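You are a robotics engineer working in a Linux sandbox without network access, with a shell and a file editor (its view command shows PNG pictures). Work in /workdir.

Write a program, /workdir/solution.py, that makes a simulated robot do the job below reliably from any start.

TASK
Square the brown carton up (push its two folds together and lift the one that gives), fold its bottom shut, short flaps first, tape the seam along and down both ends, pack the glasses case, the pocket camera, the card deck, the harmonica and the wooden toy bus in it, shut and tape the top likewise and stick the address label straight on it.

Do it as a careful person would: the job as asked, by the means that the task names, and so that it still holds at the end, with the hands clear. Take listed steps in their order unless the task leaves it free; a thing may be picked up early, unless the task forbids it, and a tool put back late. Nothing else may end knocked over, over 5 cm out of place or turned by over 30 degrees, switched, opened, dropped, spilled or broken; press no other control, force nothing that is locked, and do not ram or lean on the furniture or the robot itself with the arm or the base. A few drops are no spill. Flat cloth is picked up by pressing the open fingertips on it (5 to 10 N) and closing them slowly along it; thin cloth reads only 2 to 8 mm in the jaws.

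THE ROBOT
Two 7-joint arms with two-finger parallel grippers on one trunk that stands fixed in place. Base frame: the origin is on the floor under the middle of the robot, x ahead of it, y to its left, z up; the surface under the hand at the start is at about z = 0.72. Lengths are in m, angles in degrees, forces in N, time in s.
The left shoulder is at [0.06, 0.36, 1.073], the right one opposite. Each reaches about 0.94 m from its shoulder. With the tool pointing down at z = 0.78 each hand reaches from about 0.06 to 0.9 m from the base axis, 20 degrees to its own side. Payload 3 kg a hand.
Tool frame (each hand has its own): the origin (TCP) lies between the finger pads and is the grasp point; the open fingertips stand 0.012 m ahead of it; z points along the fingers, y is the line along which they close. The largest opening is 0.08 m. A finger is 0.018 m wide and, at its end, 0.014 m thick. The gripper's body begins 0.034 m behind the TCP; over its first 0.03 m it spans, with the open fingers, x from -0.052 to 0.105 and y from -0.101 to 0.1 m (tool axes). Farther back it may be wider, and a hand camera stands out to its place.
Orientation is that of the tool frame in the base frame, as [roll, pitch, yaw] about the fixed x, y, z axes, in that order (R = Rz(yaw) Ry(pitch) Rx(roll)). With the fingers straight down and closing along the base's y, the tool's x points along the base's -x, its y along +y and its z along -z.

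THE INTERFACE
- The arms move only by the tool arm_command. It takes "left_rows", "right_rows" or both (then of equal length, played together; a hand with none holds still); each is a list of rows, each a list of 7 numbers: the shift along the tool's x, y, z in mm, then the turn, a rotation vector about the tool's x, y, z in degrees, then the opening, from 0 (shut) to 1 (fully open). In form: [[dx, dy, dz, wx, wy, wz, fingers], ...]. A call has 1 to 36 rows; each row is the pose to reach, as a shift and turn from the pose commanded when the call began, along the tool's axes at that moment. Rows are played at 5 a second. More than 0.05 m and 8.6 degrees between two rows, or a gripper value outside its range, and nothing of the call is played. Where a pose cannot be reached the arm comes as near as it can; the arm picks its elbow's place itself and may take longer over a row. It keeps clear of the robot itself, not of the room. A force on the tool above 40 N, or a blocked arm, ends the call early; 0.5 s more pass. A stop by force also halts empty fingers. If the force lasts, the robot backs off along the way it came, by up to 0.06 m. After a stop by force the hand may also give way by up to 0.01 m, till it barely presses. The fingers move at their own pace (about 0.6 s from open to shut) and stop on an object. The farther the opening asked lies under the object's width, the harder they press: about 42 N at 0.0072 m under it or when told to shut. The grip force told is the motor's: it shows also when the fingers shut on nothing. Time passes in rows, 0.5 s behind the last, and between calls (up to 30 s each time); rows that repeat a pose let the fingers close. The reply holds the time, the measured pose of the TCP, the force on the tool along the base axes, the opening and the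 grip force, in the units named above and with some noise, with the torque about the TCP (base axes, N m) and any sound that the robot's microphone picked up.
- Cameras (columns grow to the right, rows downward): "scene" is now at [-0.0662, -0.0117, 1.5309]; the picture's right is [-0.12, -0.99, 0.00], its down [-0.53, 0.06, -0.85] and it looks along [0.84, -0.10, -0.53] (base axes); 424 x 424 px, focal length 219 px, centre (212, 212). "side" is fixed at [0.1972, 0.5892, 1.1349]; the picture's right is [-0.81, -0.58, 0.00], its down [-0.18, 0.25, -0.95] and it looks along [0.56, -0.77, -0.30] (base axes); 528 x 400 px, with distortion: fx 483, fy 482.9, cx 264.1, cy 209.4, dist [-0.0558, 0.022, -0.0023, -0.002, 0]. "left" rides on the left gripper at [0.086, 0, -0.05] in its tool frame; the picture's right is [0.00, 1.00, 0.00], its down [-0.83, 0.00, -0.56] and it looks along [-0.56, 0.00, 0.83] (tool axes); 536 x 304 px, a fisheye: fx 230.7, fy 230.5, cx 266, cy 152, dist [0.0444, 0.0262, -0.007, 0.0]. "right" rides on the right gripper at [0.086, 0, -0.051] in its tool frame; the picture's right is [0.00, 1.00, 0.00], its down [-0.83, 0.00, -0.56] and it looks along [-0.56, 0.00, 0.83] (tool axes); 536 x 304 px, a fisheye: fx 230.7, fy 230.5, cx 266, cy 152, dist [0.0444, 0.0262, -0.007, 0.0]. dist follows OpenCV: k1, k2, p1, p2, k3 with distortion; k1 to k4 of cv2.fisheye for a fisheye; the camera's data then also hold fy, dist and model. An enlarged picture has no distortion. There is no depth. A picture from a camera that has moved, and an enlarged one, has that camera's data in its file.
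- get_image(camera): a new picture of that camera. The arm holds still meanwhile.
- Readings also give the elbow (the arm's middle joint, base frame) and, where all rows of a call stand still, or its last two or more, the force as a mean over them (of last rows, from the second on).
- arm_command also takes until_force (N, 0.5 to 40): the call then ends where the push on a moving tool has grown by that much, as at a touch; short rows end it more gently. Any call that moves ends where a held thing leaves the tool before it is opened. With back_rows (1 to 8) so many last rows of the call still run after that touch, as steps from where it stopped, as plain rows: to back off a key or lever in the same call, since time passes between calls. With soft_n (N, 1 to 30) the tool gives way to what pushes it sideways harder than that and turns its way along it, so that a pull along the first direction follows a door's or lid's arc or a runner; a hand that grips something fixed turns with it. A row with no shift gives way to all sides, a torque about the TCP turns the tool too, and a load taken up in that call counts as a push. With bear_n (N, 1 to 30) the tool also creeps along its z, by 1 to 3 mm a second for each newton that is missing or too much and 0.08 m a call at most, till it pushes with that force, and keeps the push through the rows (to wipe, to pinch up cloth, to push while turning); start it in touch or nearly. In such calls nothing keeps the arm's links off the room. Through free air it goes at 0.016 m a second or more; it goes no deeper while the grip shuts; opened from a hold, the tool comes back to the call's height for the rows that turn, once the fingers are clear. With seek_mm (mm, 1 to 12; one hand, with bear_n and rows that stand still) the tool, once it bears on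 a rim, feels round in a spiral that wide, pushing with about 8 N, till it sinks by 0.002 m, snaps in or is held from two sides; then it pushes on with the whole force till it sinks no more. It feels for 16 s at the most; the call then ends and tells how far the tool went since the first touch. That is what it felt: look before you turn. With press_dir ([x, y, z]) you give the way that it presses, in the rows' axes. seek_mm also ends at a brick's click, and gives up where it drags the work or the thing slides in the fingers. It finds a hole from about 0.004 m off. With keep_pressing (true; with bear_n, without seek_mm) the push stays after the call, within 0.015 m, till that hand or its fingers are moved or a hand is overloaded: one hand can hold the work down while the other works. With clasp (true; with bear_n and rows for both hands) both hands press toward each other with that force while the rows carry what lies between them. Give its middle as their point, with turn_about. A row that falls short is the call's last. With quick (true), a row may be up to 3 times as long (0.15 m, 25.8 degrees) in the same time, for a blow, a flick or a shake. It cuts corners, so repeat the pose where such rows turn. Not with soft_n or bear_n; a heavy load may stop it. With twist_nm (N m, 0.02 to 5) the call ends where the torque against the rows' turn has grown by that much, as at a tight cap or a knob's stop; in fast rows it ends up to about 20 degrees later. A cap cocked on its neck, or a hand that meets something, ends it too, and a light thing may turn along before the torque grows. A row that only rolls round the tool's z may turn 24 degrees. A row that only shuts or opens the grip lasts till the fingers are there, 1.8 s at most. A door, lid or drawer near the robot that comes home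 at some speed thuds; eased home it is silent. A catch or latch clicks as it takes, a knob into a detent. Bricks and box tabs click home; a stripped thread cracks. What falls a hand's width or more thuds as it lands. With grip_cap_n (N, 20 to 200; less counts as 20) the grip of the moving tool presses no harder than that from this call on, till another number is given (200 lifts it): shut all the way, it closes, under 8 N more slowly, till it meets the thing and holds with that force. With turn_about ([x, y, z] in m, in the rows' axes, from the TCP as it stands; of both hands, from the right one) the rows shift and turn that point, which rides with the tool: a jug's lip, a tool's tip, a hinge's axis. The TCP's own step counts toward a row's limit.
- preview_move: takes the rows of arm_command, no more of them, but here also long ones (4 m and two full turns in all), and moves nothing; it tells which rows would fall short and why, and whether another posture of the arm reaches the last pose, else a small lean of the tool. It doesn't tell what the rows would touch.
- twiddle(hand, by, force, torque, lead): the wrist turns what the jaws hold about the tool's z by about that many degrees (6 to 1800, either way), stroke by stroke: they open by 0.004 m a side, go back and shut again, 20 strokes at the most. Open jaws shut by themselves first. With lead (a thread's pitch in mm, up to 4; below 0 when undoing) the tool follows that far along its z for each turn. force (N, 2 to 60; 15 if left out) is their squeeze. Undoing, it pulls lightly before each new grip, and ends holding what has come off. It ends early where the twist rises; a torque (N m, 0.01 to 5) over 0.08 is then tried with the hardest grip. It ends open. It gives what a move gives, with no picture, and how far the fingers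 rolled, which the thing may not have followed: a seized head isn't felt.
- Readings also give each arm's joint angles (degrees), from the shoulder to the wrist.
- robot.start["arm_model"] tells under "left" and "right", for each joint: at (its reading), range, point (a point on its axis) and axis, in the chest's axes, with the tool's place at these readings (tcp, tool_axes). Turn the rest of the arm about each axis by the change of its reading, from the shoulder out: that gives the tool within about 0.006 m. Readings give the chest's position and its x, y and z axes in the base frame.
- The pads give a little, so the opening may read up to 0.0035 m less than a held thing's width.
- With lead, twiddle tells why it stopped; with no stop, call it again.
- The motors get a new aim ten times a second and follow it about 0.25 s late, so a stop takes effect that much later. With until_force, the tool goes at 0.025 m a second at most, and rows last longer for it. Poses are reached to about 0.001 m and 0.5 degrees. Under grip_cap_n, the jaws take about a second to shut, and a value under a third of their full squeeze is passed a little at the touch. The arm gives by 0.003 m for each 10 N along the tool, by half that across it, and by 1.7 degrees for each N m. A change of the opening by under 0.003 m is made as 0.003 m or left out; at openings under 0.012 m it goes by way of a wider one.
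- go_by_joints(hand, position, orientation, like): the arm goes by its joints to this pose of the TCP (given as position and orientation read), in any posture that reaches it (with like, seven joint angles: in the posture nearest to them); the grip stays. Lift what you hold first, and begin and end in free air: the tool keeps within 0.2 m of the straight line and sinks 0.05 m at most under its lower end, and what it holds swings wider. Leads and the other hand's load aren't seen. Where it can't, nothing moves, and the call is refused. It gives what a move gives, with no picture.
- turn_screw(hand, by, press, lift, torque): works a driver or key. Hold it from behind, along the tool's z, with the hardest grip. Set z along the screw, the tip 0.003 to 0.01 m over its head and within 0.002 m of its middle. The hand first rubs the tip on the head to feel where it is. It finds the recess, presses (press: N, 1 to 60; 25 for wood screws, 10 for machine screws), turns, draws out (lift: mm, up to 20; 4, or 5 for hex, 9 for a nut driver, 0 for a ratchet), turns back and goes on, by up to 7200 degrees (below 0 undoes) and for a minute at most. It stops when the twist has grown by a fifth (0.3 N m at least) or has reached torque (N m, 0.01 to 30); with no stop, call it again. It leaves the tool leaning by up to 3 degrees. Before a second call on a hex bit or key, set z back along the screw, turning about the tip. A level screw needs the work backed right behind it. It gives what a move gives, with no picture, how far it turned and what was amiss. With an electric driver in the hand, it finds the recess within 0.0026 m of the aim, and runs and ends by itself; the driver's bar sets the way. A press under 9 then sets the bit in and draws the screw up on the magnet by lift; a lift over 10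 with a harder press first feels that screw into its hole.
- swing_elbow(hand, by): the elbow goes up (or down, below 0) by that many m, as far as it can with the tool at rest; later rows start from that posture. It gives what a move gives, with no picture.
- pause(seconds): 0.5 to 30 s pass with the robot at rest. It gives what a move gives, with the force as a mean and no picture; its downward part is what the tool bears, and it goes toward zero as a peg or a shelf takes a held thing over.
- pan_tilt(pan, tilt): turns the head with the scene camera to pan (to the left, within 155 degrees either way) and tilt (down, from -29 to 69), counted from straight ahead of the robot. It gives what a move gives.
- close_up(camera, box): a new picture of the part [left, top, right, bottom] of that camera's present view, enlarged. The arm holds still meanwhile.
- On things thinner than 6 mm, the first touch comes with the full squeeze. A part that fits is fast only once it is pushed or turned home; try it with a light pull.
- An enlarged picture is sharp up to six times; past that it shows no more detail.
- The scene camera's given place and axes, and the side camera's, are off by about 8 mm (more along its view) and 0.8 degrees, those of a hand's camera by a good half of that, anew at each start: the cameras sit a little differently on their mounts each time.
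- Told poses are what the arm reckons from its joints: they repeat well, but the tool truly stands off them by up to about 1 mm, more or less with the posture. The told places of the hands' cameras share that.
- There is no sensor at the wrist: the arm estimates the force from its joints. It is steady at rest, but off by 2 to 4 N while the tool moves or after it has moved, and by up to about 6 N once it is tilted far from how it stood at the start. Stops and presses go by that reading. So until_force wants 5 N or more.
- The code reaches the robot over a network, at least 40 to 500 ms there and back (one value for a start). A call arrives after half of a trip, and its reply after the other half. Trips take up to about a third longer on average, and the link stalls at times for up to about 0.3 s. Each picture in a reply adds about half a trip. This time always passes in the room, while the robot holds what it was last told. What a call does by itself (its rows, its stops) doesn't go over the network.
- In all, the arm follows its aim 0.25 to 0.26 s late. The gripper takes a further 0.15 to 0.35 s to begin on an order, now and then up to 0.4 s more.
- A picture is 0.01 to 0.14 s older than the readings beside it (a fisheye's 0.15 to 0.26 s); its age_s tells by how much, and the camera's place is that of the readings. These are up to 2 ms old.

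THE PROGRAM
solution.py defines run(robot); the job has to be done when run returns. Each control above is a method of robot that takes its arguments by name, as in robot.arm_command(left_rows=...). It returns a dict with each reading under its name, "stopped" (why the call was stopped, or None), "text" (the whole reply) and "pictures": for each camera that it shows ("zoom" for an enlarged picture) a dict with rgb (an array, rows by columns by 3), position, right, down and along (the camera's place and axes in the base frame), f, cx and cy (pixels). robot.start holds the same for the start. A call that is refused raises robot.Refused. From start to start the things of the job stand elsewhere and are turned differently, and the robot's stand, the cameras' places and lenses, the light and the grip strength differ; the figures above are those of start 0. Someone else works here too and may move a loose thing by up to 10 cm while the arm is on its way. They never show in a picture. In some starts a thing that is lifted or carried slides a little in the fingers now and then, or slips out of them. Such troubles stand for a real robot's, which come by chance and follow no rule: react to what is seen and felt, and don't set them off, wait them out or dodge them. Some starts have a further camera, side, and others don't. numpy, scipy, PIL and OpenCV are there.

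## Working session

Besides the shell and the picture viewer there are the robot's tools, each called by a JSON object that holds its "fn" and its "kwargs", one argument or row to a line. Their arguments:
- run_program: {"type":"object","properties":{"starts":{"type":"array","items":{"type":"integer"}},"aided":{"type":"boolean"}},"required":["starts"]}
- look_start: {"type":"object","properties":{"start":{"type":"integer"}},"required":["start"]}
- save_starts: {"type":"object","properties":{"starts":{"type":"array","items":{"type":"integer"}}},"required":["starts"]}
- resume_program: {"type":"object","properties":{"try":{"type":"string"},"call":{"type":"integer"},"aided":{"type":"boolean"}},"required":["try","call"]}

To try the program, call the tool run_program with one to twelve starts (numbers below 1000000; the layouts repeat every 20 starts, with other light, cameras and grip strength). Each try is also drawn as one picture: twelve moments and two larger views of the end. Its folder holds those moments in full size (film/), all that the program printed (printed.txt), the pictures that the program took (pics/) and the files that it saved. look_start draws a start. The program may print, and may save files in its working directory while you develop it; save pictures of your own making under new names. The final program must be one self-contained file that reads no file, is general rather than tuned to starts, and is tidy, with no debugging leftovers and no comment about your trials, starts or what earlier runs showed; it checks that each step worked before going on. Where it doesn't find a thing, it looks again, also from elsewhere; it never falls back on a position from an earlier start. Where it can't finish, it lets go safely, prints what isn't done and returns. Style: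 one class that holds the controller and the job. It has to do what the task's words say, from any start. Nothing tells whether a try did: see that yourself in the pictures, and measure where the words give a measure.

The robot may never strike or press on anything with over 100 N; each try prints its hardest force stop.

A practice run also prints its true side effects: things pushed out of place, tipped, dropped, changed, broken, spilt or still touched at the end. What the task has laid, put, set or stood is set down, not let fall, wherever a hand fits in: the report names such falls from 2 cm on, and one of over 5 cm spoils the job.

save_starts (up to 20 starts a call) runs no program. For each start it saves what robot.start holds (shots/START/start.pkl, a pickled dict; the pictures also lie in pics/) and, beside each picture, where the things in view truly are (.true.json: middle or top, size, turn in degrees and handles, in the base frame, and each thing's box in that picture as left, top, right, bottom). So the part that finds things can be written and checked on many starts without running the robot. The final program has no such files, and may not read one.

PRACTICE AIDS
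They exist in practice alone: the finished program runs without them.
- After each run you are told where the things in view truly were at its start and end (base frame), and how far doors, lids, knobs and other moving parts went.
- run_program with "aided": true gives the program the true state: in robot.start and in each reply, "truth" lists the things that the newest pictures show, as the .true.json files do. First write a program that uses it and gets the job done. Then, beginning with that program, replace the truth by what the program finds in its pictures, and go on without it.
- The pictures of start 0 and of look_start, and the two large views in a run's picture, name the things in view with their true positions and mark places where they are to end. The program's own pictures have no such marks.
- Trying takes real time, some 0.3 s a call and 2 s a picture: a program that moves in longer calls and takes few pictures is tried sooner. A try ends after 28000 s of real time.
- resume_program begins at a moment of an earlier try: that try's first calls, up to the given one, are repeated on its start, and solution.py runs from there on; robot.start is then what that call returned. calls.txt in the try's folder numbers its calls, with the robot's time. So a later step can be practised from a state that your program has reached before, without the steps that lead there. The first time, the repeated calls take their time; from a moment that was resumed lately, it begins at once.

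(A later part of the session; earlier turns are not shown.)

```bash
cd /workdir; ls; wc -l w/src/*; ls runs | tail -10
```

```text
pics
runs
shots
solution.py
start0
w
   47 w/src/a_head.py
  234 w/src/b_geom.py
  356 w/src/c_vision.py
  933 w/src/d_job.py
 1570 total
076_start17
076_start2
076_start5
077_start11
078_start17
079_start17
080_start17
081_start22
081_start3
081_start8
```

```bash
cd /workdir; cat w/src/a_head.py w/src/b_geom.py; cat w/mk.py; cat w/dev.py
```

```text
"""Make up a carton, pack it, tape it and label it with two arms.

Things are found by fitting simple solids to their outlines against the green work board. The same
fit first calibrates the cameras. Lengths are in m, angles in degrees, forces in N.
"""
from contextlib import suppress
from itertools import product

import cv2
import numpy as np
from scipy.spatial.transform import Rotation

HANDS, CAMERAS, SIDE = ("left", "right"), ("left", "right", "scene"), {"left": 1, "right": -1}
UP = np.array([0.0, 0.0, 1.0])
DOWN = np.diag([-1.0, 1.0, -1.0])

# The carton: half its inner length and width, its card, its flaps, and half a wall's height at a
# long and at a short flap's crease.
HALF_LONG, HALF_SHORT, CARD, FLAP = 0.11, 0.08, 0.0035, 0.081
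CREASE_LONG, CREASE_SHORT = 0.0505, 0.0465
WALL_LONG, WALL_SHORT = HALF_LONG + CARD / 2, HALF_SHORT + CARD / 2

# How high the carton's middle is when it stands on open flaps and on its shut bottom.
MIDDLE = {"inverted": CREASE_LONG + FLAP, "upright": CREASE_LONG + CARD / 2}

# Where the arms work best on the carton (x, y, direction of its length).
FOLD_PLACE, TAPE_PLACE = (0.68, -0.13, 90.0), (0.688, -0.187, -22.5)
FLIP_PLACE, PACK_PLACE = (0.69, -0.14, -12.0), (0.684, -0.22, 90.0)

# The goods in packing order: size, colour, the grasp's height and greatest sideways lean, then how each
# is laid in the carton: the hand's lean (it is pushed to that end afterwards) and the grasp's height.
GOODS = {
    "card deck": dict(size=(0.087, 0.056, 0.02), colour="blue", grasp=0.019, lean=8, tip=25, laid=0.031),
    "pocket camera": dict(size=(0.092, 0.053, 0.02), colour="grey", grasp=0.019, lean=8, tip=-24, laid=0.035),
    "glasses case": dict(size=(0.143, 0.053, 0.034), colour="red", grasp=0.02, lean=12, tip=0, laid=0.02),
    "toy bus": dict(size=(0.088, 0.031, 0.034), colour="yellow", grasp=0.029, lean=20, tip=0, laid=0.063),
    "harmonica": dict(size=(0.099, 0.025, 0.017), colour="grey", grasp=0.018, lean=8, tip=0, laid=0.086),
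}
THINGS = ("tape gun", "label", "glasses case", "card deck", "toy bus", "pocket camera", "harmonica")

# The tape gun on its side, x along its handle: where it is gripped, and its roller from there. At the
# carton's near end the wrist has room only if the gun heads at least GUN_NEAR_HEADING.
GUN_GRIP, GUN_GRIP_HEIGHT, GUN_ROLLER = 0.005, 0.0275, np.array([0.185, -0.034, 0.0015])
GUN_NEAR_HEADING = -18.0

# The label, its height on the feeder, and how far beside its middle it is pinched.
LABEL_LENGTH, LABEL_WIDTH, LABEL_HEIGHT, LABEL_PINCH = 0.114, 0.076, 0.075, 0.022


# ---------------------------------------------------------------------------------------- geometry

def unit(v):
    v = np.asarray(v, float)
    return v / np.linalg.norm(v, axis=-1, keepdims=True)


def sin(angle):
    return np.sin(np.radians(angle))


def cos(angle):
    return np.cos(np.radians(angle))


def about(axis, angle):
    return Rotation.from_rotvec(np.asarray(axis, float) * angle, degrees=True).as_matrix()


def rx(angle):
    return about([1, 0, 0], angle)


def ry(angle):
    return about([0, 1, 0], angle)


def rz(angle):
    return about([0, 0, 1], angle)


def heading(angle):
    return np.array([cos(angle), sin(angle), 0.0])


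def wrap(angle, centre=0.0, period=180.0):
    """The angle that equals this one but for whole periods and lies nearest to centre."""
    return centre + (angle - centre + period / 2) % period - period / 2


def frame(z, x):
    z = unit(z)
    x = unit(x - z * (x @ z))
    return np.column_stack([x, np.cross(z, x), z])


def at(point, z):
    return np.array([point[0], point[1], z])


# A solid is a convex prism: an array [2, n, 3] of the corners of its two ends.

def slab(corner, u, v, w):
    ring = corner + np.array([0 * u, u, u + v, v])
    return np.array([ring, ring + w])


def block(length, width, low, high, x=0.0, y=0.0, bevel=0.0):
    a, b = length / 2, width / 2
    half = [(a, bevel - b), (a, b - bevel), (a - bevel, b), (bevel - a, b)] if bevel else [(a, -b), (a, b)]
    ring = half + [(-p, -q) for p, q in half]
    return np.array([[(x + p, y + q, z) for p, q in ring] for z in (low, high)])


def drum(radius, low, high, x=0.0, y=0.0):
    return np.array([[(x + radius * cos(a), y + radius * sin(a), z) for a in range(0, 360, 12)] for z in (low, high)])


def placed(solids, position, turn):
    return [s @ turn.T + position for s in solids]


def faces(solid):
    """Outward normals and offsets of a solid's sides, then of its two ends."""
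    low, high = solid
    along = np.roll(low, -1, 0) - low
    end = np.cross(along[0], along[1])
    normals = unit(np.vstack([np.cross(along, high - low), end, end]))
    points = np.vstack([low, low[0], high[0]])
    normals *= np.sign(np.sum(normals * (points - solid.mean((0, 1))), 1))[:, None]
    return normals, np.sum(normals * points, 1)


def hides(solid, eye, points):
    """Which points lie in or behind the solid, seen from eye."""
    normals, offsets = faces(solid)
    slope = (points - eye) @ normals.T
    cross = (offsets - normals @ eye) / np.where(np.abs(slope) < 1e-12, 1e-12, slope)
    enter = np.where(slope < 0, cross, 0).max(1)
    leave = np.where(slope >= 0, cross, 1).min(1)
    return np.maximum(enter, 0) < np.minimum(leave, 1)


def clearance(points, solids):
    """The least distance (a lower bound) from any of the points to any of the solids."""
    return min(((points @ n.T - d).max(-1).min() for n, d in map(faces, solids)), default=1.0)


def wall_line(corner, k):
    """Where the inside of a wall begins, how it runs, and its outward direction; walls go +y, -x, -y, +x."""
    a, b = np.array([HALF_LONG, 0, 0]), HALF_SHORT * heading(corner)
    ring = [a + b, b - a, -a - b, a - b]
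    run = ring[(k + 1) % 4] - ring[k]
    return ring[k], run, unit([run[1], -run[0], 0])


def flap_solid(corner, k, side, fold):
    """The upper (side 1) or lower (-1) flap of a wall, folded in by an angle."""
    start, run, out = wall_line(corner, k)
    reach, face = side * UP * cos(fold) - out * sin(fold), out * cos(fold) + side * UP * sin(fold)
    root = start + unit(run) * 0.003 + (out - face) * CARD / 2 + side * UP * (CREASE_SHORT if k % 2 else CREASE_LONG)
    return slab(root, run - unit(run) * 0.006, reach * FLAP, face * CARD)


def carton_solids(corner=90.0, upper=(0, 0, 0, 0), lower=0.0):
    """Each wall and its two flaps about the carton's middle, x along it; corner is the angle between the walls."""
    solids = []
    for k in range(4):
        start, run, out = wall_line(corner, k)
        solids += [slab(start - UP * CREASE_LONG, run, out * CARD, UP * 2 * CREASE_LONG),
                   flap_solid(corner, k, 1, upper[k]), flap_solid(corner, k, -1, lower)]
    return solids


def hand_solids(opening):
    """A hand in its tool's axes: two fingers, body, the bulge behind it, camera and wrist."""
    gap = opening * 0.04
    fingers = [np.array([[(x, side * (gap + y), z) for y, z in
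                          ((0, 0.012), (0.014, 0.012), (0.024, -0.012), (0.024, -0.034), (0, -0.034))]
                         for x in (-0.01, 0.01)]) for side in (-1, 1)]
    camera = np.array([[(x, y, z) for x, z in ((0.096, -0.05), (0.105, -0.068), (0.07, -0.11), (0.02, -0.11),
                                               (0.02, -0.06), (0.07, -0.04))] for y in (-0.022, 0.022)])
    return fingers + [block(0.044, 0.2, -0.11, -0.034), block(0.032, 0.05, -0.085, -0.044, x=-0.036),
                      camera, block(0.09, 0.09, -0.26, -0.108, bevel=0.026)]


def edge_points(solids):
    points = []
    for low, high in solids:
        for a, b in zip(np.vstack([low, low, high]), np.vstack([high, np.roll(low, 1, 0), np.roll(high, 1, 0)])):
            points.append(np.linspace(a, b, int(np.linalg.norm(b - a) / 0.012) + 2))
    return np.vstack(points)


def thing_bodies(name, place, floor):
    """The bodies of one of the goods, the tape gun or the label, at a place (x, y, direction)."""
    if name == "tape gun":
        bodies = [[block(0.127, 0.02, 0.014, 0.044, x=-0.0395)], [drum(0.0533, 0.007, 0.0555, 0.0835, 0.0273)],
                  [drum(0.038, 0.055, 0.056, 0.0835, 0.0273)]]
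    elif name == "label":
        bodies = [[block(LABEL_LENGTH + 0.001, LABEL_WIDTH + 0.0005, LABEL_HEIGHT, LABEL_HEIGHT + 0.001)]]
    else:
        length, width, height = GOODS[name]["size"]
        bodies = [[block(length, width, 0.006 if name == "toy bus" else 0, height)]]
        if name == "glasses case":
            bodies = [[block(length, width, 0.01, 0.025, bevel=0.008),
                       block(length - 0.014, width - 0.014, 0.002, height, bevel=0.005)]]
    return [placed(body, at(place, floor), rz(place[2])) for body in bodies]


def carton_body(form, values, floor):
    """The carton's solids. values: x, y, direction, corner angle and the four upper flaps' angles."""
    if form == "lying":
        turn = rz(values[2]) @ np.array([[0, 0, -1.0], [-1, 0, 0], [0, 1, 0]])
        return placed(carton_solids(values[3]), at(values, floor + CARD + HALF_SHORT * sin(values[3])), turn)
    solids = carton_solids(values[3], values[4:8], 90 if form == "upright" else 0)
    return placed(solids, at(values, floor + MIDDLE[form]), rz(values[2]))


def obstacle(name, place, floor):
    """The room that a thing takes up; the label's includes its feeder."""
    if name == "tape gun":
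        solids = [block(0.135, 0.03, 0, 0.046, x=-0.04), block(0.03, 0.05, 0, 0.058, 0.022, 0.014),
                  block(0.11, 0.11, 0, 0.058, 0.0835, 0.0273, bevel=0.031), block(0.13, 0.085, 0, 0.058, 0.14, -0.008)]
    elif name == "label":
        solids = [block(0.12, 0.12, 0, LABEL_HEIGHT + 0.001, x=0.026),
                  block(LABEL_LENGTH + 0.006, LABEL_WIDTH + 0.012, LABEL_HEIGHT - 0.012, LABEL_HEIGHT + 0.002)]
    else:
        length, width, height = GOODS[name]["size"]
        solids = [block(length + 0.002, width + 0.004, 0, max(height, 0.028 if name == "pocket camera" else 0.02))]
    return placed(solids, at(place, floor), rz(place[2]))


def stretch(hand, position, turn):
    """How far the arm's wrist joint is from its shoulder (0.719 at most), and where it is."""
    shoulder = np.array([0.06, 0.36 * SIDE[hand], 1.073])
    offset = position - 0.2104 * turn[:, 2] - shoulder
    offset -= 0.088 * unit(offset - turn[:, 2] * (offset @ turn[:, 2]))
    return np.linalg.norm(offset), shoulder + offset


def within_reach(hand, pose):
    """The pose, drawn toward the robot as far as the arm's length asks."""
    position, turn, opening = pose
    while stretch(hand, position, turn)[0] > 0.695:
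        position = position + 0.01 * unit(at([0.06, 0.36 * SIDE[hand]], position[2]) - position)
    return position, turn, opening


def split_turn(hand, turn):
    """A hand's orientation as its lean from upright (a rotation vector) and a yaw within its wrist's range."""
    axis = np.cross(-UP, turn[:, 2])
    lean = axis / max(np.linalg.norm(axis), 1e-12) * np.degrees(np.arctan2(np.linalg.norm(axis), -turn[2, 2]))
    level = about(lean, -1) @ turn @ DOWN
    return np.r_[lean, wrap(np.degrees(np.arctan2(level[1, 0], level[0, 0])), -30 * SIDE[hand], 360)]


def join_turn(parts):
    return about(parts[:3], 1) @ rz(parts[3]) @ DOWN


def grasp_turn(direction, tilt=0.0, lean=0.0):
    """A hand with its camera opposite a direction, tilted toward that direction and leaning across it."""
    return rz(direction) @ rx(lean) @ ry(tilt) @ DOWN


def touching(point, normal, turn, press=0.0, opening=0.0):
    """The pose in which the fingertips lie on a surface, pressed into it by a distance."""
    local = np.abs(turn.T @ normal)
    standoff = 0.009 * local[0] + (0.014 + 0.04 * opening) * local[1]
    return point + normal * (standoff - press) - turn[:, 2] * 0.012, turn, opening


def moved(pose, shift=(0, 0, 0), opening=None):
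    return pose[0] + shift, pose[1], pose[2] if opening is None else opening


def tween(keys, count):
    """count rows that run evenly through a table of keys, the first left out."""
    keys = np.array(keys, float)
    return np.column_stack([np.interp(np.linspace(0, len(keys) - 1, count + 1)[1:], range(len(keys)), column)
                            for column in keys.T])
#!/usr/bin/env python
"""mk.py [-t carton,things] [-r run stage] [-l last] [-f]  builds solution.py"""
import argparse,glob,pickle,base64
a=argparse.ArgumentParser(); a.add_argument('-t',default=''); a.add_argument('-r',nargs=2); a.add_argument('-l',type=int,default=99); a.add_argument('-f',action='store_true'); a.add_argument('-x'); a=a.parse_args()
src=''.join(open(f).read() for f in sorted(glob.glob('/workdir/w/src/[a-d]_*.py')))
if not a.f:
    state,calls,first='',0,0
    if a.r:
        first=int(a.r[1]); calls,d=pickle.load(open(f'/workdir/runs/{a.r[0]}/state_{first:02d}.pkl','rb')); state=base64.b64encode(pickle.dumps(d)).decode(); print('resume',a.r[0],'call',calls)
    src+=f'\nTRUE={a.t.split(",")!r}; FIRST={first}; LAST={a.l}; CALLS={calls}\nSTATE={state!r}\n'+open('/workdir/w/dev.py').read()+(open(a.x).read() if a.x else '')
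open('/workdir/solution.py','w').write(src); compile(src,'solution.py','exec')


# ======================================================================= development wrapper
import sys, pickle, base64, time, traceback
np.set_printoptions(precision=4, suppress=True, linewidth=200)
NAMES = {'toy bus': 'wooden toy bus', 'tape gun': 'red tape gun', 'label': 'address label'}
LOG = open('log.txt', 'w')
def log(*a): print(*a, file=LOG, flush=True)
def things(t):
    t = t or []; t = t['things'] if isinstance(t, dict) else t
    return {x['name']: x for x in t}
class Spy:
    def __init__(s, robot, calls): s.r, s.start, s.Refused, s.calls, s.truth, s.pic = robot, robot.start, robot.Refused, calls, {}, None
    def __getattr__(s, name):
        def call(**k):
            try: r = getattr(s.r, name)(**k)
            except s.Refused as e: log('REFUSED', name, e); raise
            s.calls += 1
            if r.get('pictures'): s.truth = things(r.get('truth')); s.pic = list(r['pictures'].values())[0]; log(s.calls, name, k.get('camera')); return r
            who = [f.name for f in traceback.extract_stack()[:-1] if f.name not in ('play', 'move', 'move_hand', 'move_together', 'shift', 'wait', 'set_fingers', 'call', '<lambda>')][-1]
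            o = '%d %s%s t=%.0f' % (s.calls, who, ':wait' if name == 'pause' else '', r.get('t', -1))
            for h in HANDS:
                if h + '_position' in r and (h + '_rows' in k or name == 'pause' or k.get('hand') == h):
                    o += ' |%s p%s F%s g%.4f' % (h[0], np.round(r[h + '_position'], 4), np.round(r[h + '_contact_force'], 0), r[h + '_finger_gap'])
                    if who in ('roll_gun', 'bear_down'): o += ' T%s' % np.round(r[h + '_torque'], 2)
                    if name != 'pause': o += ' q' + ','.join('%d' % q for q in r[h + '_joint angles'])
            extra = [l for l in r['text'].split('\n') if l and not l.startswith(('t:', 'left_', 'right_', 'chest', 'head pan', 'left joints allow', 'right joints allow', 'stops so far', 'hardest press'))]
            log(o + (' ## ' + ' / '.join(extra)[:260] if extra else ''))
            return r
        return call
def true_place(T, name):
    t = T.get(NAMES.get(name, name))
    if not t: return None
    c, yaw = np.array(t['centre']), t['yaw']
    if name == 'tape gun': yaw = wrap(yaw); c = c + rz(yaw) @ [-.048, -.017, 0]
    elif name == 'label': yaw = wrap(yaw, 0, 90)
    else: yaw = wrap(yaw + 90 * (t['size'][0] < t['size'][1]), 90)
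    return np.array([c[0], c[1], yaw])
def true_carton(T, expected, floor):
    g = lambda n: np.array(T['brown carton' + n]['centre']) if 'brown carton' + n in T else None
    F, B, L, R = g(''), g(' back wall'), g(' left wall'), g(' right wall')
    walls = [T[k] for k in ('brown carton left wall', 'brown carton right wall', 'brown carton back wall') if k in T]
    corner = walls[0]['now'] if walls else 90
    if F is None or (B is None and (L is None or R is None)): log('   truth incomplete', [k for k in T if 'carton' in k]); return None, None
    c = (F + B) / 2 if B is not None else (L + R) / 2
    yaw = T['brown carton']['yaw']
    if F[2] < floor + 0.02: return 'lying', np.r_[c[:2], wrap(yaw + 90), corner, 0, 0, 0, 0]
    form = 'inverted' if c[2] > floor + 0.09 else 'upright'
    az = wrap(np.degrees(np.arctan2(*(L - R)[1::-1])) if L is not None and R is not None else yaw, expected[2])
    v = np.r_[c[:2], az, 90, expected[4:]]
    if B is not None:
        d = (B - F) @ rz(az); v[3] = wrap(np.degrees(np.arctan2(d[1], d[0])), 90)
    for n, t in T.items():
        if 'flap' in n and 'carton' in n and 'now' in t and t['pivot'][2] > c[2]:
            d = (np.array(t['pivot']) - c) @ rz(az)
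            v[4 + ((1 if d[0] < 0 else 3) if ('left' in n or 'right' in n) else (0 if d[1] > 0 else 2))] = t['now']
    return form, v
class Dev(CartonJob):
    def __init__(s, robot):
        spy = Spy(robot, CALLS)
        if STATE: super().__init__(spy); s.__dict__.update(pickle.loads(base64.b64decode(STATE))); s.last_seen = s.last_seen or (s.form, s.carton.copy())
        else: super().__init__(spy); s.serial = 0
        if s.scene is not None: s.scene['green'] = np.zeros(s.scene['shape'], np.float32)
        s.stage = ''
    def steps(s):
        def wrapped(k, name, step):
            def go():
                s.stage = k; log('=====', k, name, 'calls', s.robot.calls)
                d = {a: b for a, b in s.__dict__.items() if a != 'robot'}; d['reading'] = {a: b for a, b in s.reading.items() if a not in ('pictures', 'truth', 'arm_model')}
                if s.scene is not None: d['scene'] = dict(s.scene, rgb=None, green=None, shape=s.scene['green'].shape, blind=[])
                pickle.dump((s.robot.calls, d), open('state_%02d.pkl' % k, 'wb'))
                step()
            return go
        return [(n, wrapped(k, n, f)) for k, (n, f) in enumerate(super().steps()) if FIRST <= k <= LAST]
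    def look(s, camera, centre=None, size=None):
        v = super().look(camera, centre, size); v['truth'] = s.robot.truth; v['call'] = s.robot.calls; v['hands'] = {h: s.measured(h) for h in HANDS}; SEEN.append(v); del SEEN[:-8]; return v
    def keep(s, tag, views, **k):
        s.serial += 1
        pickle.dump(dict(tag=tag, stage=s.stage, floor=s.floor, form=s.form, carton=s.carton, places=s.places, board=s.board, packed=s.packed,
                         views=[dict(v, rgb=v['rgb'].astype(np.uint8), green=None) for v in views], **k), open('v%03d_%s.pkl' % (s.serial, tag), 'wb'))
        T = {}
        for v in views: T.update(v['truth'])
        return T
    def study(s, views):
        s.keep('survey', views); t = time.process_time(); ok = super().study(views); log('   floor %.4f board' % s.floor, s.board, 'carton', s.carton[:3] if ok else None, '%.1fs' % (time.process_time() - t)); return ok
    def take_stock(s, views):
        if s.stage: s.keep('stock', views)
        return super().take_stock(views)
    def touch_floor(s):
        a = s.floor; super().touch_floor(); log('   floor %.4f -> %.4f' % (a, s.floor))
    def find(s, name, views, centre, reach):
        T = {}
        for v in views: T.update(v.get('truth') or {})
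        if len(views) < 3: s.keep('find', views, name=name, centre=centre, reach=reach)
        t = true_place(T, name); ok = super().find(name, views, centre, reach); p = s.places.get(name)
        log('   found' if ok else '   NOT FOUND', name, p, 'ERR', None if t is None or p is None else np.round([*(p - t)[:2] * 1e3, wrap((p - t)[2])], 1), 'truth %s' % T[NAMES.get(name, name)] if not ok and t is not None else ''); return ok
    def judge_carton(s, views):
        T = s.keep('carton', views); form, v = true_carton(T, s.carton, s.floor) if T else (None, None); del SHARES[:]
        t = time.process_time(); ok = super().judge_carton(views)
        if form: v = true_carton(T, s.carton, s.floor)[1]
        log('   seen carton' if ok else '   NO CARTON', s.form, np.round(s.carton, 3), 'shares', np.round(SHARES, 2), 'ERR', form, None if v is None else np.round((s.carton - v) * [1e3, 1e3, 1, 1, 1, 1, 1, 1], 1), '%.1fs' % (time.process_time() - t)); return ok
    def report(s, T, *names):
        for n in names:
            t = T.get(NAMES.get(n, n))
            if t: log('   truth', n, t['centre'], 'yaw', t['yaw'], 'tilt', t['tilt'], t.get('foot_top_z'))
    def see_tape(s):
        del SEEN[:], MARKS[:]; super().see_tape(); s.keep('tape', SEEN[:2]); log('   TAPE', s.taped, np.round(MARKS, 2), ''.join(w[0] for w in s.sounds if w in ('rip', 'snap')))
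    def see_inside(s, name):
        del SEEN[:]; ok = super().see_inside(name); log('   inside', name, ok, np.round(PATCHES[-1], 2)); s.report(s.keep('inside', SEEN[:1]), *s.packed); return ok
    def see_label(s):
        del PATCHES[:]; super().see_label(); log('   LABEL', s.labelled, np.round(PATCHES, 2)); s.report(s.robot.truth, 'label', 'brown carton')
    def back_off(s):
        log('   TROUBLE', s.stage, repr(sys.exc_info()[1])[:200]); super().back_off()
SHARES, SEEN, _fit_carton, _calibrate = [], [], fit_carton, calibrate
MARKS, PATCHES, _stripe, _patch = [], [], stripe, patch
def stripe(*a):
    r = _stripe(*a); MARKS.append(r); return r
def patch(*a):
    r = _patch(*a); PATCHES.append(r); return r
def fit_carton(*a):
    r = _fit_carton(*a); SHARES.append(r[1]); return r
def calibrate(*a):
    r = _calibrate(*a); log('   calibration share %.2f' % r[-1]); return r
def run(robot):
    try: Dev(robot).run()
    except Exception: log(traceback.format_exc()); raise
```

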